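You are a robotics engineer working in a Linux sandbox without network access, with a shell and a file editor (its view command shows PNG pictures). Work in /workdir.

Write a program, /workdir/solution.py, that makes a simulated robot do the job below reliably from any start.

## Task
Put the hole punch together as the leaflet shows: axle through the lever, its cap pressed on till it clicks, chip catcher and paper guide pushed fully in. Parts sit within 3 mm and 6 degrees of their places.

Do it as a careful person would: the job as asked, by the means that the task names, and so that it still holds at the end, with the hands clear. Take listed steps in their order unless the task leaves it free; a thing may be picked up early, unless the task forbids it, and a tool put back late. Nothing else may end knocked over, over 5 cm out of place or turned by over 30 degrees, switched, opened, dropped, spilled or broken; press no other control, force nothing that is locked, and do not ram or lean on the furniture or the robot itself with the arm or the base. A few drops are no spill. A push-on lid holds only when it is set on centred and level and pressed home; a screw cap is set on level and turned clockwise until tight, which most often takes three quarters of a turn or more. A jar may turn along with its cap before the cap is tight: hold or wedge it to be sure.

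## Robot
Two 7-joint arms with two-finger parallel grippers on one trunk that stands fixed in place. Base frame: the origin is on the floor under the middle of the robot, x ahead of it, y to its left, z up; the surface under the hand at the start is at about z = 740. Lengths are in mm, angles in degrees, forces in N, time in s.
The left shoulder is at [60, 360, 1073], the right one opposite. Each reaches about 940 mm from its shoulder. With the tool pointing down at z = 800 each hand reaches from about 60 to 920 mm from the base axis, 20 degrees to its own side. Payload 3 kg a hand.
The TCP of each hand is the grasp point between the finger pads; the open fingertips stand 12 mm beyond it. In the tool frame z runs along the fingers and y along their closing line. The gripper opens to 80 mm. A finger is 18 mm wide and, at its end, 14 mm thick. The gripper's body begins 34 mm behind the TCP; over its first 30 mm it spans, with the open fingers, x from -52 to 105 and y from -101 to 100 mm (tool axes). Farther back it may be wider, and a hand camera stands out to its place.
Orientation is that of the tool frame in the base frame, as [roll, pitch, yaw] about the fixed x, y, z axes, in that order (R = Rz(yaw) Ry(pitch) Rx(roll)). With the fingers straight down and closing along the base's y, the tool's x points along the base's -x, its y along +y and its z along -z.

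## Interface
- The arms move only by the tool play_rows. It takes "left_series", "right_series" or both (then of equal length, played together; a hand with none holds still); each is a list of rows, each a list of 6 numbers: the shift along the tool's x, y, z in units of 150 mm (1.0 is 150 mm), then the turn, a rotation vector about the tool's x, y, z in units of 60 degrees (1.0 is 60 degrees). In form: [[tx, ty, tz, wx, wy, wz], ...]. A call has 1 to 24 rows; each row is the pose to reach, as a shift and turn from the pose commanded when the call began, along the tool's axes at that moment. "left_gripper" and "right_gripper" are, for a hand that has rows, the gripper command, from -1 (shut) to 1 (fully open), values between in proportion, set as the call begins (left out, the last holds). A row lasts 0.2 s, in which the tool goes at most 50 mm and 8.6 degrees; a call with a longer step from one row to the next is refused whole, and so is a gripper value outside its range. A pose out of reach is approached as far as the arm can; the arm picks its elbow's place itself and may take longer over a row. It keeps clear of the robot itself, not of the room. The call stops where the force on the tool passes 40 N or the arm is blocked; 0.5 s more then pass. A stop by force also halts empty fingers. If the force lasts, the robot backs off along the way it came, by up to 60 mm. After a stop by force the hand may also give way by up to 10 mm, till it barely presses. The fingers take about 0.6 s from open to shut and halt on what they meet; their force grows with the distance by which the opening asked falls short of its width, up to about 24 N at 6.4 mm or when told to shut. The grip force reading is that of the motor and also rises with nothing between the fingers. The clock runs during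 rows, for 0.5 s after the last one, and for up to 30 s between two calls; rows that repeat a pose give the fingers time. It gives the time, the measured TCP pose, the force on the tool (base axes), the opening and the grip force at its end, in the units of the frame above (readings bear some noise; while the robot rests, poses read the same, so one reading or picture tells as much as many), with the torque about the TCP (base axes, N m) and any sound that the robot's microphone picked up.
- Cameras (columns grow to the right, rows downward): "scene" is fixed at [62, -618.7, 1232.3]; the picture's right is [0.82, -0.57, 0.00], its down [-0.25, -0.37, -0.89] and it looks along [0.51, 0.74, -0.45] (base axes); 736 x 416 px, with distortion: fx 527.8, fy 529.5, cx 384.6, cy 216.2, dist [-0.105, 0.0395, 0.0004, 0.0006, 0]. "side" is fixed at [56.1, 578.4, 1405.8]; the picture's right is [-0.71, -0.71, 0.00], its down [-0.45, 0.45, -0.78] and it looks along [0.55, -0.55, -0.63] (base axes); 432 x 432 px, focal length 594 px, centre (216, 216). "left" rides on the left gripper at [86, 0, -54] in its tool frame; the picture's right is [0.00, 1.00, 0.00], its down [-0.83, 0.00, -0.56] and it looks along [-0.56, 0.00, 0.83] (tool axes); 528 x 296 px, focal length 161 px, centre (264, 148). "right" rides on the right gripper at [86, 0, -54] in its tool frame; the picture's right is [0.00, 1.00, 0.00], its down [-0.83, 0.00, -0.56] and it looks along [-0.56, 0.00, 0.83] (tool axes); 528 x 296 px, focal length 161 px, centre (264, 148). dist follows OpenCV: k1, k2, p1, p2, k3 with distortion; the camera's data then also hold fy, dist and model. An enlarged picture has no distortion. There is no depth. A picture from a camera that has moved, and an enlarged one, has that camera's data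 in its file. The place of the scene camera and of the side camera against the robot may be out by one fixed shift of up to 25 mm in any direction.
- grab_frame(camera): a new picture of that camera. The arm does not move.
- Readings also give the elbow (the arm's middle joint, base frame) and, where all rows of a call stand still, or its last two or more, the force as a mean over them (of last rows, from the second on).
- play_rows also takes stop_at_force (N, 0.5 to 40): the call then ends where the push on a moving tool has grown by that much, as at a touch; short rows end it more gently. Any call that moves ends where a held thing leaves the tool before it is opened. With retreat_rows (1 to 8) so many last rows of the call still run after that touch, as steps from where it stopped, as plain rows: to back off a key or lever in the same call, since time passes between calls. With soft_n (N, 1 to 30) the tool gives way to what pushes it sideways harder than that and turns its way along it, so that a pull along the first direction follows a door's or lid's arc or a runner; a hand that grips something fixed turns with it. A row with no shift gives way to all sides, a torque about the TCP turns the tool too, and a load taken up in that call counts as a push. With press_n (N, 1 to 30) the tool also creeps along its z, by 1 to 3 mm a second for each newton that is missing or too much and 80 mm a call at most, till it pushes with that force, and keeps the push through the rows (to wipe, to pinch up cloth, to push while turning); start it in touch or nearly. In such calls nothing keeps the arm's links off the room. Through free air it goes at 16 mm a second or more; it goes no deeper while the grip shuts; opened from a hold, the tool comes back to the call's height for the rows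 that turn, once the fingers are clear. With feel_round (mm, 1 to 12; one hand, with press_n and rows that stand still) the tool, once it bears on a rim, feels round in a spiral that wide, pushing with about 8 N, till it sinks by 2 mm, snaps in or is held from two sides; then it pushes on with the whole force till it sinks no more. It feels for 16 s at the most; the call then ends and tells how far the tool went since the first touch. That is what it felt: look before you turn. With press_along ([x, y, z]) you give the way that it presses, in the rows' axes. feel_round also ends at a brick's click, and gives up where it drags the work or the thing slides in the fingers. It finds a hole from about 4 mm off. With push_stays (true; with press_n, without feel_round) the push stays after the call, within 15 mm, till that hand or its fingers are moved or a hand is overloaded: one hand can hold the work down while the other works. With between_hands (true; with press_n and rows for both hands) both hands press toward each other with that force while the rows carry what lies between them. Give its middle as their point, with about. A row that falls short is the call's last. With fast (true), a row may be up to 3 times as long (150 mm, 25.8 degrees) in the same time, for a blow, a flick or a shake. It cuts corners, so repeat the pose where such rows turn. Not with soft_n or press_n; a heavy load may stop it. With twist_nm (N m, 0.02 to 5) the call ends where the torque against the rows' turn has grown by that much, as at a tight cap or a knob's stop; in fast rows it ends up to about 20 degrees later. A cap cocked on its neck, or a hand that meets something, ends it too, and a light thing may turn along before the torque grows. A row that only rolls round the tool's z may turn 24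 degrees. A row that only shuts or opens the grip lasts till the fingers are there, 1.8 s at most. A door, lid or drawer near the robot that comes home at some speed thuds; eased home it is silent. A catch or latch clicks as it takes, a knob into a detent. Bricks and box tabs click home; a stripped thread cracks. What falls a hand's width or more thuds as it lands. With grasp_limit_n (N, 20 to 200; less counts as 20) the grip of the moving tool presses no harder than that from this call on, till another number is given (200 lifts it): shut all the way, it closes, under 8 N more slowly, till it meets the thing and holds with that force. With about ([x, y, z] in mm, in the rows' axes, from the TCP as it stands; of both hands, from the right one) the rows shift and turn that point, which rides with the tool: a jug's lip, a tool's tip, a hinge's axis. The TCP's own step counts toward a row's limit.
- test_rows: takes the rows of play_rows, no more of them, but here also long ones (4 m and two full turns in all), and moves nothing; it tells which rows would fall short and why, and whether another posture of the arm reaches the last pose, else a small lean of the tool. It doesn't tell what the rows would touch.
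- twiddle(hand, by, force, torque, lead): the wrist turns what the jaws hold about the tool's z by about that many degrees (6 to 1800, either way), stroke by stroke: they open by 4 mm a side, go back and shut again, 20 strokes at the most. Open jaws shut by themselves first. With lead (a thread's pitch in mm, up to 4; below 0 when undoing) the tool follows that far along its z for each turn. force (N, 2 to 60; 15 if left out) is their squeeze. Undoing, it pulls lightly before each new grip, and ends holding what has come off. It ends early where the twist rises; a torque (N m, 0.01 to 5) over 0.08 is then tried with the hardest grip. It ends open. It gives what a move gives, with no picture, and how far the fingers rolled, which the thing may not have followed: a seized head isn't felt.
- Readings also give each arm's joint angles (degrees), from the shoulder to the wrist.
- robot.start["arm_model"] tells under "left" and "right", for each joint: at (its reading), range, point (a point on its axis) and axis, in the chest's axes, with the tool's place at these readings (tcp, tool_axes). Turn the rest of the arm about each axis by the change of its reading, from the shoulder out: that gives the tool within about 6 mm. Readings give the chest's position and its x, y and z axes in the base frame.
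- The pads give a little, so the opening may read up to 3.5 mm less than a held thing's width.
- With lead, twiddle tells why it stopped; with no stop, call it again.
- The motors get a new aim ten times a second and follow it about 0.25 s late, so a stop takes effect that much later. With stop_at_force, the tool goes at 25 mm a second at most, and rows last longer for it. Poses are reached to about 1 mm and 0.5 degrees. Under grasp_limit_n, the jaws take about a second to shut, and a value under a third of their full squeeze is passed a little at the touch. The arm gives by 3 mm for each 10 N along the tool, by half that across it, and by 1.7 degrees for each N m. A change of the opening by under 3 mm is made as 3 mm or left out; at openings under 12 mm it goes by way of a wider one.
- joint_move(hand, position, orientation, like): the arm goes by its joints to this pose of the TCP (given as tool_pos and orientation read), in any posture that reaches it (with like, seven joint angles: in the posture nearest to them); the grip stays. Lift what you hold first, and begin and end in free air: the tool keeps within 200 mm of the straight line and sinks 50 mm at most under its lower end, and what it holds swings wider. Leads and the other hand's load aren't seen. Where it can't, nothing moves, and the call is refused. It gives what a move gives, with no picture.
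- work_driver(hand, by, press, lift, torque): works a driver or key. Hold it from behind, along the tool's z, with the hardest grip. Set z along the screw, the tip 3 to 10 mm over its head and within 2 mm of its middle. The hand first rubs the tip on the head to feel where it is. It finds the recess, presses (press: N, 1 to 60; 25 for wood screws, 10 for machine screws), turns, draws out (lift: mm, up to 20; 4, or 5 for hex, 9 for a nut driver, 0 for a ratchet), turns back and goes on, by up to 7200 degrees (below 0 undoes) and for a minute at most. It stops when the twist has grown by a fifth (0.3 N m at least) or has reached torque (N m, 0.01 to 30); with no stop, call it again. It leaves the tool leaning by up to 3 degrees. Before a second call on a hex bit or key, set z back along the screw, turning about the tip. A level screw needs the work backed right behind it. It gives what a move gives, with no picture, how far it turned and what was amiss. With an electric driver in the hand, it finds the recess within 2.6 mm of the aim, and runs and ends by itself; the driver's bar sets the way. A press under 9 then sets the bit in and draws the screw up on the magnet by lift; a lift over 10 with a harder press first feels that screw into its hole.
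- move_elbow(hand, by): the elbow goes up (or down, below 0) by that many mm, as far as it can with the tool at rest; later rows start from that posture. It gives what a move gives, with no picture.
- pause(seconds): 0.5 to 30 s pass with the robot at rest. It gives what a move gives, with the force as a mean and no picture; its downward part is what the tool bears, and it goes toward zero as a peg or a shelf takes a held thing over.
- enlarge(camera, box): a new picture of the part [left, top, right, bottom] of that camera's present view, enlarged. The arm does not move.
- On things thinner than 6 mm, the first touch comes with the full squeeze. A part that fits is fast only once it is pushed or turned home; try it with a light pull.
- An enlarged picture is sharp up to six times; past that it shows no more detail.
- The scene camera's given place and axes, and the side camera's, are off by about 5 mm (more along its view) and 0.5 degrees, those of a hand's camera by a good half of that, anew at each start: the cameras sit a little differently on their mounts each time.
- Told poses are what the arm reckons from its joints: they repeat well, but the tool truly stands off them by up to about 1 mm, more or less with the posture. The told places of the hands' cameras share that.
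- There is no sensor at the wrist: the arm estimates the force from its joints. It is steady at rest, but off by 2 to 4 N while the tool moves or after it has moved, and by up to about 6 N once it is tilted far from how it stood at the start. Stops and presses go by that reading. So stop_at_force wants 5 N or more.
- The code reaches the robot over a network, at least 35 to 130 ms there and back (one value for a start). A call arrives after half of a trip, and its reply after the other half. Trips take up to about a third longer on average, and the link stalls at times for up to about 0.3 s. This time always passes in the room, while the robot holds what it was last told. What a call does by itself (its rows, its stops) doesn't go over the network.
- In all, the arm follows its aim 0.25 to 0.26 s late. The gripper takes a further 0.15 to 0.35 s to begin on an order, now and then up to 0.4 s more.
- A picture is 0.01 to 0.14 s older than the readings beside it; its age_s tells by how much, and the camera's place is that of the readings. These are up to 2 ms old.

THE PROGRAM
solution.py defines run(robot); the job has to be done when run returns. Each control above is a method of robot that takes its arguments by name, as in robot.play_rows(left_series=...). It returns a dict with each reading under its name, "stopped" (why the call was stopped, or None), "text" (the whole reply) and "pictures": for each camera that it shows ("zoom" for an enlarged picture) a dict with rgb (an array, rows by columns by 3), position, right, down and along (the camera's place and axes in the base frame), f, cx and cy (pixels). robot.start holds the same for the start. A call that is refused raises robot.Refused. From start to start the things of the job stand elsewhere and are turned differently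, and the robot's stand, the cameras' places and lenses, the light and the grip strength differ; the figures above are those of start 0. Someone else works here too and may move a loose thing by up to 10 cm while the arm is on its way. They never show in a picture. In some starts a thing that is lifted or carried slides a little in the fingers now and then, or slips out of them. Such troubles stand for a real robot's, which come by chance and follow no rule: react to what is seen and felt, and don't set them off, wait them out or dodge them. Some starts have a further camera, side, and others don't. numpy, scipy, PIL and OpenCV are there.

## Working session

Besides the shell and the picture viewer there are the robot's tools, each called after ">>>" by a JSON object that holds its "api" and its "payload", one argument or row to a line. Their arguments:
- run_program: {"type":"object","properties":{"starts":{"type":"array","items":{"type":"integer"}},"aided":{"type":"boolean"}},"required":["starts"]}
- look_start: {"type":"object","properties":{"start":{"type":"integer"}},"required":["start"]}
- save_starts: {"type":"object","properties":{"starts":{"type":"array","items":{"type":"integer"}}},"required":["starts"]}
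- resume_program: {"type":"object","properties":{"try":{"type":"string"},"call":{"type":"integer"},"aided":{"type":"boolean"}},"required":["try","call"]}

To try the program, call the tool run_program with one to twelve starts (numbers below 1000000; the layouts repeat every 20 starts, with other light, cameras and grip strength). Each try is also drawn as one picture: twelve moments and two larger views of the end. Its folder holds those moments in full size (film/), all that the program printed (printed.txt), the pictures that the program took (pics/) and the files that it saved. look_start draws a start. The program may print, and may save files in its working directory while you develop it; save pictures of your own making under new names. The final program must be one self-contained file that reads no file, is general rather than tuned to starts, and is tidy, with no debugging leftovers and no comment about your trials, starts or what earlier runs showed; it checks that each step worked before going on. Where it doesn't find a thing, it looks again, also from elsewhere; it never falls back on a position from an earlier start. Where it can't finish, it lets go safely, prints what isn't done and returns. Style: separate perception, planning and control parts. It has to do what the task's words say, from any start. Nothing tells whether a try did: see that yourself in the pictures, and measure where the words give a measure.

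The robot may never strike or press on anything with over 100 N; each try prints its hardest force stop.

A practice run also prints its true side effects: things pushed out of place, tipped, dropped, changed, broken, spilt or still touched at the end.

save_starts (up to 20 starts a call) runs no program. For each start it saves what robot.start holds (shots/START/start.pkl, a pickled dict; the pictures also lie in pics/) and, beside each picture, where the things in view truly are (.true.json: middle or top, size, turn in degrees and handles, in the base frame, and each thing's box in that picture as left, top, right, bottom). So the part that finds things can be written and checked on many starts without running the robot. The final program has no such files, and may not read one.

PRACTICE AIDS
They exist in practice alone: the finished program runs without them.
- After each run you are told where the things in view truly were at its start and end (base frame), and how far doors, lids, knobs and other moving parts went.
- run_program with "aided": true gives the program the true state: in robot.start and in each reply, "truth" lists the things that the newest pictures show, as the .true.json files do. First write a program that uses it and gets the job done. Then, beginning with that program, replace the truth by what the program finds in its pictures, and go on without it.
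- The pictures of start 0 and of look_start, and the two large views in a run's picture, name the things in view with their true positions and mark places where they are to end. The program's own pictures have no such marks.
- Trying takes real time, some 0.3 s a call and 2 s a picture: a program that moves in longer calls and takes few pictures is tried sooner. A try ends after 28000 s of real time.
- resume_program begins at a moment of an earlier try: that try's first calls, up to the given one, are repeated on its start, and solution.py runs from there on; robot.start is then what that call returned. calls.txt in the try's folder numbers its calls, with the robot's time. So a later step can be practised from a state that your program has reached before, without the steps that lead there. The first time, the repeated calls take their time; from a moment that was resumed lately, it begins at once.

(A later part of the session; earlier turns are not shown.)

View /tmp/m.png

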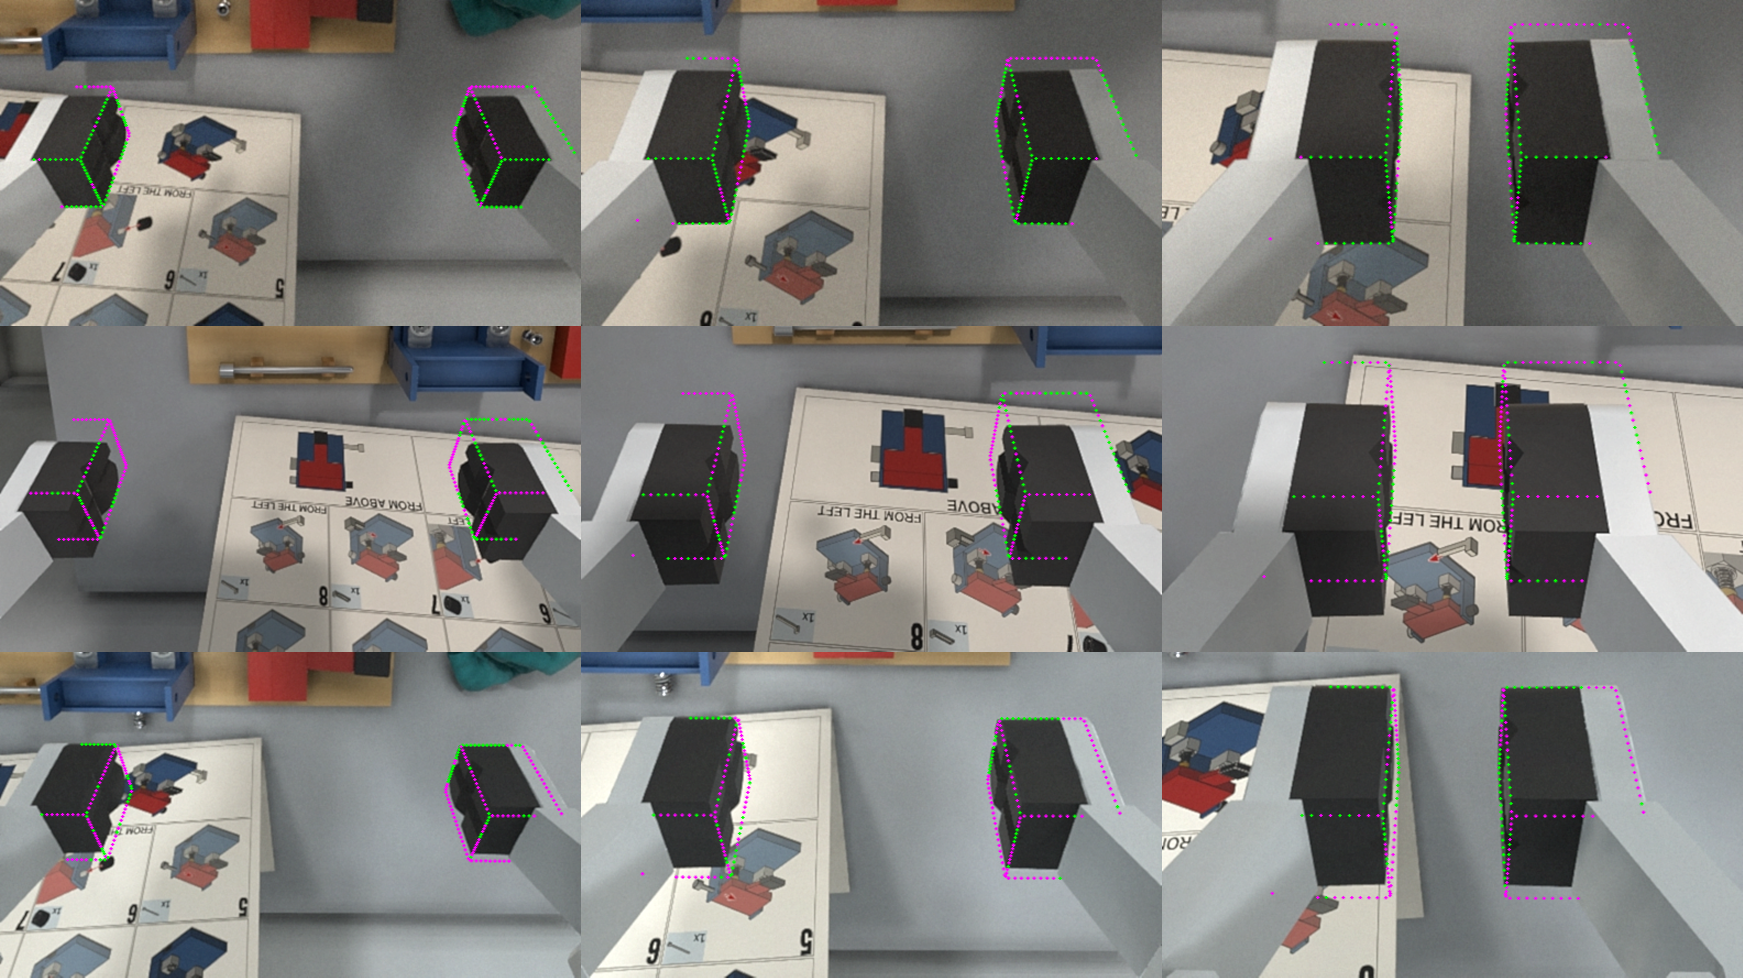

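```bash
cd /workdir; ls -la . dev dev/src runs
```

```text
.:
total 64
drwxr-xr-x  7 agent agent  4096 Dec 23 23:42 .
drwxr-xr-x 22 root  root   4096 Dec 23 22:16 ..
drwxr-xr-x  3 agent agent  4096 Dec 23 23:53 dev
-rw-r--r--  1 agent agent   753 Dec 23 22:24 dump.py
drwxr-xr-x  2 agent agent  4096 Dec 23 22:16 pics
drwxr-xr-x 19 agent agent  4096 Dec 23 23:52 runs
drwxr-xr-x 22 agent agent  4096 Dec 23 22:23 shots
-rw-r--r--  1 agent agent 27980 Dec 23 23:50 solution.py
drwxr-xr-x  3 agent agent  4096 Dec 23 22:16 start0

dev:
total 64
drwxr-xr-x 3 agent agent 4096 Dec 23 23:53 .
drwxr-xr-x 7 agent agent 4096 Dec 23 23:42 ..
-rw-r--r-- 1 agent agent 2474 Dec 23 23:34 base0.py
-rw-r--r-- 1 agent agent  339 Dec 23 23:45 build.py
-rw-r--r-- 1 agent agent  578 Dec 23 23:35 cam.py
-rw-r--r-- 1 agent agent 1824 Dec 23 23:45 dimfit.py
-rw-r--r-- 1 agent agent  859 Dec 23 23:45 lib.py
-rw-r--r-- 1 agent agent  579 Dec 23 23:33 mont.py
-rw-r--r-- 1 agent agent 1092 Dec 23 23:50 p1.py
-rw-r--r-- 1 agent agent 3062 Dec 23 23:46 parts_dev.py
drwxr-xr-x 2 agent agent 4096 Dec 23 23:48 src
-rw-r--r-- 1 agent agent  749 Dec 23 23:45 t1.py
-rw-r--r-- 1 agent agent 1288 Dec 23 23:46 t2.py
-rw-r--r-- 1 agent agent 1089 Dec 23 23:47 t3.py
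-rw-r--r-- 1 agent agent  364 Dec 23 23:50 t4.py
-rw-r--r-- 1 agent agent 1339 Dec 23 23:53 t5.py

dev/src:
total 44
drwxr-xr-x 2 agent agent 4096 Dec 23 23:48 .
drwxr-xr-x 3 agent agent 4096 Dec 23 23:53 ..
-rw-r--r-- 1 agent agent 2952 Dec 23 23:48 00_geometry.py
-rw-r--r-- 1 agent agent 6809 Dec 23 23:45 10_shapes.py
-rw-r--r-- 1 agent agent 3221 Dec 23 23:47 12_parts.py
-rw-r--r-- 1 agent agent 7056 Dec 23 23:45 20_edges.py
-rw-r--r-- 1 agent agent 4390 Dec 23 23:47 30_kinematics.py
-rw-r--r-- 1 agent agent 2459 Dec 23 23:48 40_arm.py

runs:
total 76
drwxr-xr-x 19 agent agent 4096 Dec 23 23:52 .
drwxr-xr-x  7 agent agent 4096 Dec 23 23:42 ..
drwxr-xr-x  3 agent agent 4096 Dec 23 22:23 002_start1
drwxr-xr-x  4 agent agent 4096 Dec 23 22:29 003_start0
drwxr-xr-x  4 agent agent 4096 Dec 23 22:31 004_start0
drwxr-xr-x  4 agent agent 4096 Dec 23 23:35 005_start0
drwxr-xr-x  4 agent agent 4096 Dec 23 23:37 006_start0
drwxr-xr-x  4 agent agent 4096 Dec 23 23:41 007_start0
drwxr-xr-x  4 agent agent 4096 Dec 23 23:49 008_start0
drwxr-xr-x  4 agent agent 4096 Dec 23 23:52 009_start22
drwxr-xr-x  4 agent agent 4096 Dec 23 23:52 009_start23
drwxr-xr-x  4 agent agent 4096 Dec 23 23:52 009_start25
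drwxr-xr-x  4 agent agent 4096 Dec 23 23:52 009_start26
drwxr-xr-x  4 agent agent 4096 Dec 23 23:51 009_start32
drwxr-xr-x  4 agent agent 4096 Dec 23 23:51 009_start34
drwxr-xr-x  4 agent agent 4096 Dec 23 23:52 009_start35
drwxr-xr-x  4 agent agent 4096 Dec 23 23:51 009_start36
drwxr-xr-x  4 agent agent 4096 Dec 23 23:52 009_start37
drwxr-xr-x  4 agent agent 4096 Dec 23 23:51 009_start38
```

```bash
cd /workdir/dev; cat src/00_geometry.py src/10_shapes.py src/12_parts.py
```

```text
"""Assembles a two-hole punch with two arms.

The file has five parts: geometry, shapes, perception, planning and control, followed by the job's steps.
Lengths are in mm and angles in degrees; a pose is a 4 x 4 matrix.
"""
import itertools

import cv2
import numpy as np
from scipy.spatial.transform import Rotation

# ======================================================================================================================
# Geometry
# ======================================================================================================================

X, Y, Z = np.eye(3)


def unit(v):
    v = np.asarray(v, float)
    return v / np.maximum(np.linalg.norm(v, axis=-1, keepdims=True), 1e-12)


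def pose(position=(0, 0, 0), rotation=None):
    result = np.eye(4)
    result[:3, 3] = position
    if rotation is not None:
        result[:3, :3] = rotation
    return result


def turn(axis, degrees):
    """The pose that turns about an axis through the origin."""
    return pose(rotation=Rotation.from_rotvec(unit(axis) * degrees, degrees=True).as_matrix())


def nudge(six):
    """The pose given by a shift and a rotation vector."""
    return pose(six[:3], Rotation.from_rotvec(np.array(six[3:], float), degrees=True).as_matrix())


def rotation_vector(rotation):
    return Rotation.from_matrix(rotation).as_rotvec(degrees=True)


def as_six(transform):
    return np.r_[transform[:3, 3], rotation_vector(transform[:3, :3])]


def inverse(transform):
    rotation = transform[:3, :3].T
    return pose(-rotation @ transform[:3, 3], rotation)


def apply(transform, points):
    return np.asarray(points, float) @ transform[:3, :3].T + transform[:3, 3]


def shifted(transform, shift):
    """The pose moved along the base's axes."""
    return pose(shift) @ transform


def gap(a, b):
    """Distance and angle between two poses."""
    six = as_six(inverse(a) @ b)
    return np.linalg.norm(six[:3]), np.linalg.norm(six[3:])


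def angle_between(a, b):
    return np.degrees(np.arccos(np.clip(unit(a) @ unit(b), -1, 1)))


def across(axis):
    """Two unit vectors that make a right-handed frame with the axis."""
    first = unit(np.cross(Z if abs(unit(axis)[2]) < 0.9 else Y, axis))
    return first, np.cross(unit(axis), first)


def along(position, axis):
    """A pose whose z is the given axis."""
    return pose(position, np.column_stack([*across(axis), unit(axis)]))


def hand_pose(position, yaw=0.0, tilt=0.0):
    """A tool pose: straight down, tilted away from the camera's side, then turned about the vertical."""
    return pose(position) @ turn(Z, yaw) @ turn(Y, 180 - tilt)


def between(start, end, step=40.0, degrees=7.5):
    """Poses along the straight way from start (left out) to end."""
    six = as_six(inverse(start) @ end)
    count = max(1, int(np.ceil(max(np.linalg.norm(six[:3]) / step, np.linalg.norm(six[3:]) / degrees))))
    return [start @ nudge(six * i / count) for i in range(1, count + 1)]


# ======================================================================================================================
# Shapes
# ======================================================================================================================

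class Shape:
    """A union of convex solids, with points sampled on its edges (for vision) and on its skin (for clearance)."""

    FACETS = 12

    def __init__(self, spacing=2.5):
        self.spacing = spacing
        self.solids, self.rings, self.samples, self.creases = [], [], [], []

    def count(self, length, spacing=None):
        return max(2, int(length / (spacing or self.spacing) + 0.637))

    def line(self, a, b, radii=(0, 0)):
        """A straight edge; with radii, one side of the outline of a round body about that line."""
        a, b = np.array(a, float), np.array(b, float)
        n = self.count(np.linalg.norm(b - a))
        t = (np.arange(n)[:, None] + 0.5) / n
        self.samples.append(np.hstack([a + t * (b - a), np.tile(unit(b - a), (n, 1)),
                                       radii[0] + t * (radii[1] - radii[0])]))

    def outline(self, corners):
        for a, b in zip(corners, np.roll(corners, 1, axis=0)):
            self.line(a, b)

    def circle(self, centre, axis, radius):
        u, v = across(axis)
        n = max(16, self.count(2 * np.pi * radius))
        t = np.arange(n)[:, None] * 2 * np.pi / n
        self.samples.append(np.hstack([centre + radius * (np.cos(t) * u + np.sin(t) * v),
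                                       np.cos(t) * v - np.sin(t) * u, np.zeros((n, 1))]))

    def loft(self, near, far, edges=True):
        """The convex solid between two polygons with equally many corners."""
        near, far = np.array(near, float), np.array(far, float)
        near_next, far_next = np.roll(near, 1, axis=0), np.roll(far, 1, axis=0)
        normals = np.vstack([np.cross(far_next - near, far - near_next),
                             np.cross(near[1] - near[0], near[2] - near[1]), np.cross(far[1] - far[0], far[2] - far[1])])
        anchors = np.vstack([near, near[0], far[0]])
        middle = (near.mean(axis=0) + far.mean(axis=0)) / 2
        normals = unit(normals) * np.sign(np.sum(normals * (anchors - middle), axis=1))[:, None]
        planes = np.column_stack([normals, -np.sum(normals * anchors, axis=1)])
        self.solids.append(planes[np.arange(self.FACETS + 2) % len(planes)])
        self.rings.append((near, far))
        if edges:
            first = len(self.samples)
            self.outline(near)
            self.outline(far)
            for a, b in zip(near, far):
                self.line(a, b)
            self.creases += self.samples[first:]
            del self.samples[first:]

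    def box(self, x, y, z, edges=True):
        rings = [[(x[0], y[0], h), (x[1], y[0], h), (x[1], y[1], h), (x[0], y[1], h)] for h in z]
        self.loft(*rings, edges)

    def round(self, a, b, radius, end_radius=None, rims=(True, True), edges=True):
        """A cylinder or cone from a to b."""
        a, b = np.array(a, float), np.array(b, float)
        radii = np.array([radius, end_radius or radius])
        u, v = across(b - a)
        t = np.arange(self.FACETS)[:, None] * 2 * np.pi / self.FACETS
        ring = np.cos(t) * u + np.sin(t) * v
        self.loft(a + radii[0] * ring, b + radii[1] * ring, edges=False)
        if edges:
            self.line(a, b, radii)
            self.line(a, b, -radii)
            for centre, r, wanted in zip((a, b), radii, rims):
                if wanted:
                    self.circle(centre, b - a, r)

    def finish(self):
        """Packs the shape into arrays; edges where two solids join flush are left out."""
        self.planes = np.array(self.solids).reshape(-1, self.FACETS + 2, 4)
        samples = [np.zeros((0, 7))] + self.samples
        if self.creases:
            creases = np.vstack(self.creases)
            u = unit(np.cross(creases[:, 3:6], (0.31, 0.17, 0.93)))
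            v = np.cross(creases[:, 3:6], u)
            turns = np.arange(24) * np.pi / 12
            inside = sum(self.distance(creases[:, :3] + 0.4 * (np.cos(t) * u + np.sin(t) * v)) < 1e-3 for t in turns)
            samples.append(creases[(inside != 12) & (inside < 24)])
        samples = np.vstack(samples)
        self.points, self.tangents, self.radii = samples[:, :3], samples[:, 3:6], samples[:, 6]
        return self

    def distance(self, points):
        """A lower bound of each point's distance from the shape, below zero inside it."""
        return (self.planes[..., :3] @ points.T + self.planes[..., 3:]).max(axis=1).min(axis=0)

    def hides(self, points, eye):
        """Whether the shape lies between each point and the eye."""
        if not len(self.planes):
            return np.zeros(len(points), bool)
        start = self.planes[..., :3] @ points.T + self.planes[..., 3:] + 0.25
        rate = self.planes[..., :3] @ (eye - points).T
        crossing = -start / np.where(np.abs(rate) < 1e-9, 1e-9, rate)
        enter = np.where(rate <= -1e-9, crossing, 0).max(axis=1)
        leave = np.where(rate > -1e-9, crossing, 1).min(axis=1)
        return (np.maximum(enter, 0) < np.minimum(leave, 1)).any(axis=0)

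    def edge_points(self, eye, chosen=slice(None)):
        """The edge samples as they appear from the eye: those on round bodies move out to the outline."""
        points, tangents, radii = self.points[chosen], self.tangents[chosen], self.radii[chosen, None]
        offset = eye - points
        offset -= tangents * np.sum(offset * tangents, axis=1, keepdims=True)
        cosine = np.minimum(np.abs(radii) / np.maximum(np.linalg.norm(offset, axis=1, keepdims=True), 1e-6), 1)
        toward = unit(offset)
        return points + np.abs(radii) * cosine * toward + radii * np.sqrt(1 - cosine ** 2) * np.cross(tangents, toward)

    def skin(self, spacing=4.0):
        """Points spread over the surface."""
        patches = []
        for near, far in self.rings:
            for i in range(len(near)):
                patches.append((near[i - 1], near[i], far[i - 1], far[i]))
                patches += [(ring[i - 1], ring[i], ring.mean(axis=0), ring.mean(axis=0)) for ring in (near, far)]
        points = []
        for a, b, c, d in patches:
            s = np.linspace(0, 1, self.count(max(np.linalg.norm(b - a), np.linalg.norm(d - c)), spacing) + 1)
            t = np.linspace(0, 1, self.count(max(np.linalg.norm(c - a), np.linalg.norm(d - b)), spacing) + 1)
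            s, t = (m.reshape(-1, 1) for m in np.meshgrid(s, t))
            points.append((1 - t) * (a + s * (b - a)) + t * (c + s * (d - c)))
        points = np.vstack([np.vstack(ring) for ring in self.rings] + points)
        return points[np.unique(np.round(points / (0.7 * spacing)), axis=0, return_index=True)[1]]


# The frame's origin is under its middle, with x toward its back. A loose part's x runs from its leading tip to the end
# by which it is held, and its z is up.

def section(x, half_width, bottom, top, lean=0.0):
    return [(x + lean, -half_width, bottom), (x + lean, half_width, bottom), (x, half_width, top), (x, -half_width, top)]


def frame_shape():
    shape = Shape(3.0)
    shape.box((-75, 75), (-61, 61), (0, 21.1))
    shape.box((40, 75), (-55, 55), (21.1, 67))
    shape.box((40, 43.2), (-55, 55), (67, 70.8))
    shape.box((71, 75), (-55, 55), (67, 73.6))
    for side in (-1, 1):
        shape.box((40, 75), (side * 55, side * 61), (21.1, 94))
        shape.box((2.9, 40), (side * 28.1, side * 52.1), (25, 44.6))
        shape.circle((57, side * 55, 79.1), Y, 4.6)
        shape.circle((57, side * 61, 79.1), Y, 4.6)
        shape.circle((15, side * 40, 44.6), Z, 3.1)
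        shape.circle((15, side * 40, 48), Z, 9)
        shape.circle((15, side * 40, 48), Z, 11.25)
    shape.outline([(-0.7, -61, 4), (30.7, -61, 4), (30.7, -61, 15.8), (-0.7, -61, 15.8)])
    shape.outline([(-50.3, 61, 4), (-36.5, 61, 4), (-36.5, 61, 15.7), (-50.3, 61, 15.7)])
    return shape.finish()


def headed_rod_shape(radius, length, head_radius, head_length, spacing):
    shape = Shape(spacing)
    shape.round((0, 0, 0), (2.7, 0, 0), 1.3, radius, rims=(True, False))
    shape.round((2.7, 0, 0), (length - head_length, 0, 0), radius, rims=(False, True))
    shape.round((length - head_length, 0, 0), (length, 0, 0), head_radius)
    return shape.finish()


def tube_shape(radius, length, bore, open_ends):
    shape = Shape(1.2)
    shape.round((0, 0, 0), (length, 0, 0), radius)
    for x in open_ends:
        shape.circle((x, 0, 0), X, bore)
    return shape.finish()


def lever_shape():
    shape = Shape(3.0)
    shape.box((-12.9, 12.9), (-53.9, 53.9), (-12, 11.6))
    shape.box((12.9, 52.1), (-53.9, 53.9), (-3.8, 11.6))
    shape.loft(section(52.1, 17, 0, 10), section(100.8, 17, 13.3, 22.2, 2.5))
    shape.loft(section(100.8, 18.3, 14.5, 22.4, 2.5), section(137, 18.3, 24, 31.8, 2.5))
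    for side in (-1, 1):
        shape.circle((0, side * 53.9, 0), Y, 4.5)
    return shape.finish()


def catcher_shape():
    shape = Shape(2.5)
    shape.loft(section(0, 12.5, 2, 9), section(4, 15.3, 0, 11))
    shape.box((4, 5.5), (-15.3, 15.3), (0, 11))
    shape.box((5.5, 112.2), (-13.3, 13.3), (0, 2))
    shape.box((112.2, 115.2), (-15.3, 15.3), (0, 11))
    for side in (-1, 1):
        shape.box((5.5, 112.2), (side * 13.3, side * 15.3), (0, 11))
    shape.box((115.2, 131), (-15, 15), (-0.5, 25.7))
    return shape.finish()


def guide_shape():
    shape = Shape(2.5)
    shape.loft(section(0, 4.2, 2, 9), section(4.7, 6.55, 0, 10.8))
    shape.box((4.7, 131), (-6.55, 6.55), (0, 10.8))
    shape.box((131, 143.8), (-10.7, 10.7), (-0.5, 27.6))
    return shape.finish()


SHAPES = {
    "frame": frame_shape(),
    "spring": tube_shape(6.85, 19.5, 4.8, (0, 19.5)),
    "pin": headed_rod_shape(2.95, 48, 7.85, 9.8, 1.5),
    "lever": lever_shape(),
    "axle": headed_rod_shape(4.0, 147.3, 8.95, 14.3, 2.0),
    "cap": tube_shape(8.9, 17.5, 4.2, (0,)),
    "catcher": catcher_shape(),
    "guide": guide_shape(),
}
```

```bash
cd /workdir/dev; cat src/20_edges.py src/30_kinematics.py src/40_arm.py; cat lib.py build.py p1.py
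```

```text
# ======================================================================================================================
# Perception: pictures and the fitting of shapes to their edges
# ======================================================================================================================

class View:
    """A picture, its camera, and the shapes that are known to stand in its way."""

    def __init__(self, picture, hand=None):
        self.hand = hand
        self.rgb = np.asarray(picture["rgb"])
        axes = np.column_stack([picture["right"], picture["down"], picture["along"]])
        self.told = pose(picture["position"], Rotation.from_matrix(axes).as_matrix())
        self.camera = self.told
        self.focal = picture["f"]
        self.centre = np.array([picture["cx"], picture["cy"]]) - 0.5
        self.size = np.array(self.rgb.shape[1::-1])
        self.blockers = []
        tones = np.sqrt(self.rgb.astype(np.float32) + 8) * 16
        self.smooth = cv2.GaussianBlur(tones, (0, 0), 0.8)
        slope = np.linalg.norm(cv2.blur(self.smooth[:, 2:] - self.smooth[:, :-2], (1, 5)), axis=2) / 2
        self.noise = max(float(np.percentile(slope, 40)), 0.3)

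    def pixels(self, local):
        return self.centre + self.focal * local[..., :2] / np.maximum(local[..., 2:], 1e-3)

    def project(self, points):
        return self.pixels(apply(inverse(self.camera), points))

    def holds(self, pixels, border=3):
        return np.all((pixels >= border) & (pixels <= self.size - 1 - border), axis=-1)

    def rays(self, pixels):
        flat = (np.asarray(pixels, float) - self.centre) / self.focal
        return unit(np.concatenate([flat, np.ones_like(flat[..., :1])], axis=-1) @ self.camera[:3, :3].T)

    def on_level(self, pixels, height):
        """Where the pixels' rays meet a horizontal plane."""
        rays, eye = self.rays(pixels), self.camera[:3, 3]
        return eye + rays * (height - eye[2]) / np.minimum(rays[..., 2:], -1e-3)

    def blocked(self, points):
        hidden = np.zeros(len(points), bool)
        for shape, place in self.blockers:
            back = inverse(place)
            hidden |= shape.hides(apply(back, points), apply(back, self.camera[:3, 3]))
        return hidden

    def edges_near(self, pixels, normals, reach):
        """Offsets and strengths (0 to 1) of the edges that cross each normal within so many pixels."""
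        steps = np.arange(-reach - 2, reach + 3)
        sideways = normals[:, ::-1] * (1, -1)
        lines = pixels[:, None] + normals[:, None] * steps[:, None]
        profile = sum(cv2.remap(self.smooth, (lines + k * sideways[:, None]).astype(np.float32), None,
                                cv2.INTER_LINEAR, borderMode=cv2.BORDER_REPLICATE) for k in (-2.4, -1.2, 0, 1.2, 2.4))
        slope = np.linalg.norm(profile[:, 2:] - profile[:, :-2], axis=2) / 10
        before, here, after = slope[:, :-2], slope[:, 1:-1], slope[:, 2:]
        peak = (here >= before) & (here > after)
        offsets = steps[2:-2] + np.where(peak, 0.5 * (before - after) / np.minimum(before - 2 * here + after, -1e-6), 0)
        contrast = np.maximum(here / self.noise - 1.8, 0)
        return offsets, peak * contrast / (contrast + 3)


class Sighting:
    """The edge samples of a shape that a view shows, each matched with an edge of the picture."""

    def __init__(self, view, shape, relative, reach):
        """`relative` is the shape's pose in the camera's frame."""
        self.view = view
        eye = inverse(relative)[:3, 3]
        points = shape.edge_points(eye)
        local = apply(relative, points)
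        pixels = view.pixels(local)
        tangents = (view.pixels(local + 0.01 * shape.tangents @ relative[:3, :3].T) - pixels) / 0.01
        length = np.linalg.norm(tangents, axis=1) * local[:, 2] / view.focal
        chosen = np.flatnonzero(view.holds(pixels) & (local[:, 2] > 20) & (length > 0.25))
        chosen = chosen[~shape.hides(points[chosen], eye)]
        self.chosen = chosen[~view.blocked(apply(view.camera, local[chosen]))]
        self.pixels = pixels[self.chosen]
        self.normals = unit(tangents[self.chosen, ::-1] * (1, -1))
        self.offsets = self.strengths = np.zeros(0)
        if len(self.chosen):
            offsets, strengths = view.edges_near(self.pixels, self.normals, int(np.ceil(reach)))
            best = np.argmax(strengths * np.exp(-0.5 * (offsets / (0.6 * reach)) ** 2), axis=1)[:, None]
            self.offsets = np.take_along_axis(offsets, best, 1)[:, 0]
            self.strengths = np.take_along_axis(strengths, best, 1)[:, 0]

    def misses(self, shape, relative):
        """How far, in pixels, the samples are from their edges with the shape at this pose."""
        points = shape.edge_points(inverse(relative)[:3, 3], self.chosen)
        moved = self.view.pixels(apply(relative, points)) - self.pixels
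        return np.sum(moved * self.normals, axis=1) - self.offsets

    def support(self, tolerance=1.2):
        return np.sum(np.minimum(self.strengths * 2.5, 1) * np.exp(-0.5 * (self.offsets / tolerance) ** 2))


def fit_edges(arrange, spreads, reaches, start=None):
    """Finds the numbers that lay shapes onto the edges of pictures.

    `arrange(numbers)` lists (view, shape, pose in the camera's frame); `spreads` tell how far from zero each number
    is expected to be; `reaches` are the shrinking search distances in pixels. Also returns the numbers' covariance.
    """
    spreads = np.asarray(spreads, float)
    numbers = np.zeros(len(spreads)) if start is None else np.array(start, float)
    for reach in reaches:
        items = arrange(numbers)
        sightings = [Sighting(*item, reach) for item in items]
        misses = np.concatenate([-s.offsets for s in sightings])
        strengths = np.concatenate([s.strengths for s in sightings])
        columns = []
        for probe in np.eye(len(numbers)) * 0.01:
            moved = [s.misses(new[1], new[2]) if new[1] is not old[1] or np.any(new[2] != old[2]) else -s.offsets
                     for s, old, new in zip(sightings, items, arrange(numbers + probe))]
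            columns.append((np.concatenate(moved) - misses) / 0.01)
        slopes = np.array(columns).T
        step = np.zeros(len(numbers))
        for scale in (0.8, 0.45, 0.3):
            weights = strengths / (1 + ((misses + slopes @ step) / (scale * reach)) ** 2) ** 2 / (0.5 + 0.25 * reach) ** 2
            normal = slopes.T @ (slopes * weights[:, None]) + np.diag(spreads ** -2.0)
            step = -np.linalg.solve(normal, slopes.T @ (weights * misses) + numbers / spreads ** 2)
        numbers = numbers + step
    return numbers, np.linalg.inv(normal)


def agreement(views, shape, place, tolerance=1.2):
    """The share of the shape's visible edges that the pictures bear out, and how many samples are visible."""
    sightings = [Sighting(view, shape, inverse(view.camera) @ place, 3) for view in views]
    seen = sum(len(s.chosen) for s in sightings)
    return sum(s.support(tolerance) for s in sightings) / max(seen, 1), seen


# ======================================================================================================================
# Planning: kinematics
# ======================================================================================================================

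class Kinematics:
    """One arm's joints, worked for many postures at once."""

    EASY = np.array([0, 10, 0, 110, 0, 60, -45.0])
    PULL = np.array([0.4, 0, 1, 0, 0.6, 0.1, 0.05])

    def __init__(self, start, hand):
        model = start["arm_model"][hand]
        chest = pose(start["chest position"], np.array(start["chest axes"], float).T)
        self.zero = np.array(model["at"], float)
        self.low, self.high = np.array(model["range"], float).T
        self.anchors = apply(chest, model["point"])
        self.axes = unit(np.array(model["axis"], float) @ chest[:3, :3].T)
        self.tool = chest @ pose(model["tcp"], Rotation.from_matrix(np.array(model["tool_axes"], float).T).as_matrix())

    def forward(self, angles):
        """Tool poses, and the joints' anchor points and axes."""
        turns = np.radians(angles - self.zero)
        rotation, shift = np.tile(np.eye(3), (len(angles), 1, 1)), np.zeros((len(angles), 3))
        anchors, axes = [], []
        for anchor, axis, angle in zip(self.anchors, self.axes, turns.T):
            anchors.append(rotation @ anchor + shift)
            axes.append(rotation @ axis)
            cross = np.cross(np.eye(3), axis)
            rotation = rotation @ (np.eye(3) + np.sin(angle)[:, None, None] * cross
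                                   + (1 - np.cos(angle))[:, None, None] * (cross @ cross))
            shift = anchors[-1] - rotation @ anchor
        tools = np.tile(np.eye(4), (len(angles), 1, 1))
        tools[:, :3, :3], tools[:, :3, 3] = rotation, shift
        return tools @ self.tool, np.stack(anchors, axis=1), np.stack(axes, axis=1)

    def solve(self, targets, angles, rounds=40):
        """Postures for the target poses, found from the given ones, and whether each reaches its target."""
        angles = np.array(np.broadcast_to(angles, (len(targets), 7)), float)
        low, high = self.low + 4, self.high - 4
        for step in range(rounds + 1):
            tools, anchors, axes = self.forward(angles)
            twist = Rotation.from_matrix(targets[:, :3, :3] @ tools[:, :3, :3].transpose(0, 2, 1)).as_rotvec()
            error = np.hstack([(targets[:, :3, 3] - tools[:, :3, 3]) / 300, twist])
            if step == rounds:
                return angles, np.linalg.norm(error, axis=1) < 0.004
            jacobian = np.concatenate([np.cross(axes, tools[:, None, :3, 3] - anchors) / 300, axes], axis=2)
            crowding = np.maximum(low + 25 - angles, 0) - np.maximum(angles - high + 25, 0)
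            wish = np.radians(0.12 * self.PULL * (self.EASY - angles) + 0.3 * crowding) * (step < rounds - 4)
            freedom = np.clip(np.minimum(angles - low, high - angles) / 8, 0.05, 1)[..., None]
            left = error - np.einsum("nj,njk->nk", wish, jacobian)
            gram = jacobian.transpose(0, 2, 1) @ (jacobian * freedom) + 1e-3 * np.eye(6)
            change = wish + ((jacobian * freedom) @ np.linalg.solve(gram, left[..., None]))[..., 0]
            change *= np.minimum(1, 0.4 / np.maximum(np.abs(change).max(axis=1, keepdims=True), 1e-9))
            angles = np.clip(angles + np.degrees(change), low, high)

    def strain(self, angles):
        """How awkward postures are: near joint limits, stretched out, or with the elbow swung aside."""
        room = np.minimum(angles - self.low, self.high - angles)
        return (np.sum(np.maximum(1 - room / 25, 0) ** 2, axis=1) * 2 + np.maximum(1 - (angles[:, 3] - 27) / 25, 0) ** 2
                + (angles[:, 2] / 70) ** 2 + (angles[:, 4] / 130) ** 2)

    def postures(self, targets):
        """The easiest posture for each target, and its strain (infinite where it is out of reach)."""
        seeds = [self.EASY + (0, 0, 0, 0, bend, 0, roll) for bend, roll in ((0, 0), (0, -120), (0, 120), (90, -80), (-90, 80))]
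        angles, reached = self.solve(np.tile(targets, (len(seeds), 1, 1)), np.repeat(seeds, len(targets), axis=0))
        strain = np.where(reached, self.strain(angles), np.inf).reshape(len(seeds), -1)
        best = strain.argmin(axis=0), np.arange(len(targets))
        return angles.reshape(len(seeds), -1, 7)[best], strain[best]


# ======================================================================================================================
# Control: one arm
# ======================================================================================================================

MOUNT = pose((86, 0, -54), np.column_stack([Y, (-0.8273, 0, -0.5618), (-0.5618, 0, 0.8273)]))
WIDE_FOCAL, WIDE_SIZE = 161.0, np.array([528, 296])


class Arm:
    """An arm with its gripper and camera."""

    def __init__(self, robot, hand):
        self.robot, self.hand = robot, hand
        self.side = 1 if hand == "left" else -1
        self.kinematics = Kinematics(robot.start, hand)
        self.correction = np.eye(4)
        self.read(robot.start)

    def read(self, reply):
        self.reply = reply
        rotation = Rotation.from_euler("xyz", reply[self.hand + "_orientation"], degrees=True).as_matrix()
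        self.tool = pose(reply[self.hand + "_tool_pos"], rotation)
        self.angles = np.array(reply[self.hand + "_joint angles"], float)
        self.opening = reply[self.hand + "_gripper_width"]
        self.force = np.array(reply[self.hand + "_force"], float)
        return reply

    def rows(self, poses):
        back = inverse(self.tool)
        return [(as_six(back @ p) / np.repeat([150, 60], 3)).tolist() for p in poses]

    def play(self, poses, opening=None, **options):
        if opening is not None:
            options[self.hand + "_gripper"] = float(np.clip(opening / 40 - 1, -1, 1))
        return self.read(self.robot.play_rows(**{self.hand + "_series": self.rows(poses)}, **options))

    def line(self, target, step=40.0, rest=1, **options):
        """Moves straight to a pose; returns why it was stopped, if it was."""
        poses = between(self.tool, target, step)
        poses += [target] * rest
        while poses:
            stopped = self.play(poses[:24], **options)["stopped"]
            if stopped:
                return stopped
            poses = poses[24:]
        return None

    def picture(self, centre, zoom):
        """An enlarged picture round a pixel of the wide view."""
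        half = np.round(WIDE_SIZE / zoom / 2)
        centre = np.round(np.clip(centre, half, WIDE_SIZE - half))
        box = [int(v) for v in np.r_[centre - half, centre + half]]
        view = View(self.robot.enlarge(camera=self.hand, box=box)["pictures"]["zoom"], self.hand)
        view.camera = view.told @ self.correction
        return view

import build,json,glob,pickle
open('/tmp/_sol.py','w').write(build.text())
exec(compile(build.text(),'/tmp/_sol.py','exec'))
from mont import mont
np.set_printoptions(precision=2,suppress=True,linewidth=170)
def loadview(f,hand=None):
    c=json.load(open(f[:-4]+'.json'));c['rgb']=cv2.imread(f)[:,:,::-1].copy()
    return View(c,hand)
def draw(items,scale=2,gain=1.0,reach=3):
    out={}
    for v,sh,rel in items:
        if id(v) not in out: out[id(v)]=cv2.resize(np.clip(v.rgb[:,:,::-1]*gain,0,255).astype(np.uint8),None,fx=scale,fy=scale,interpolation=cv2.INTER_CUBIC)
        s=Sighting(v,sh,rel,reach)
        for p,o,w in zip(s.pixels,s.offsets,s.strengths):
            q=(p+.5)*scale-.5
            cv2.circle(out[id(v)],(int(q[0]*8),int(q[1]*8)),8,(0,255,0) if abs(o)<1.2 and w>0.1 else (255,0,255),-1,cv2.LINE_AA,3)
    return list(out.values())
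import sys,glob,os
D=os.path.dirname(os.path.abspath(__file__))
def text(extra=(),skip=()):
    t=''.join(open(f).read() for f in sorted(glob.glob(D+'/src/*.py')) if not any(k in f for k in skip))
    return t+''.join('\n'+open(f).read() for f in extra)
if __name__=='__main__':
    open(D+'/../solution.py','w').write(text(sys.argv[1:]))
import pickle
def run(robot):
    A={h:Arm(robot,h) for h in('left','right')}
    tr={t['name']:t for t in robot.start['truth']}
    F=np.array(tr['punch frame']['centre'])-(0,0,47)
    log={'F':F,'start':{k:v for k,v in robot.start.items() if k!='pictures'}}
    for h,a in A.items():
        a.line(hand_pose((F[0]-45,F[1]+a.side*170,1130),0,-21),rest=2)
    for h,a in A.items():
        r=robot.grab_frame(camera=h);pic=r['pictures'][h];log[h,'wide']=pic;log[h,'tool']=a.tool
        log[h,'tiles']=[]
        for v in(37,100,163):
            for u in(204,324):
                r=robot.enlarge(camera=h,box=[u-66,v-37,u+66,v+37]);log[h,'tiles'].append(r['pictures']['zoom'])
        log[h,'fing']=[]
        for w,z in((80,2.4),(44,3.3),(14,4.4)):
            a.play([a.tool]*6,opening=w)
            hw=np.round(WIDE_SIZE/z/2).astype(int)
            r=robot.enlarge(camera=h,box=[int(264-hw[0]),int(220-hw[1]),int(264+hw[0]),int(220+hw[1])]);log[h,'fing'].append((r['pictures']['zoom'],a.opening,a.tool))
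    log['truth']=robot.start['truth']
    pickle.dump(log,open('log.pkl','wb'))
```

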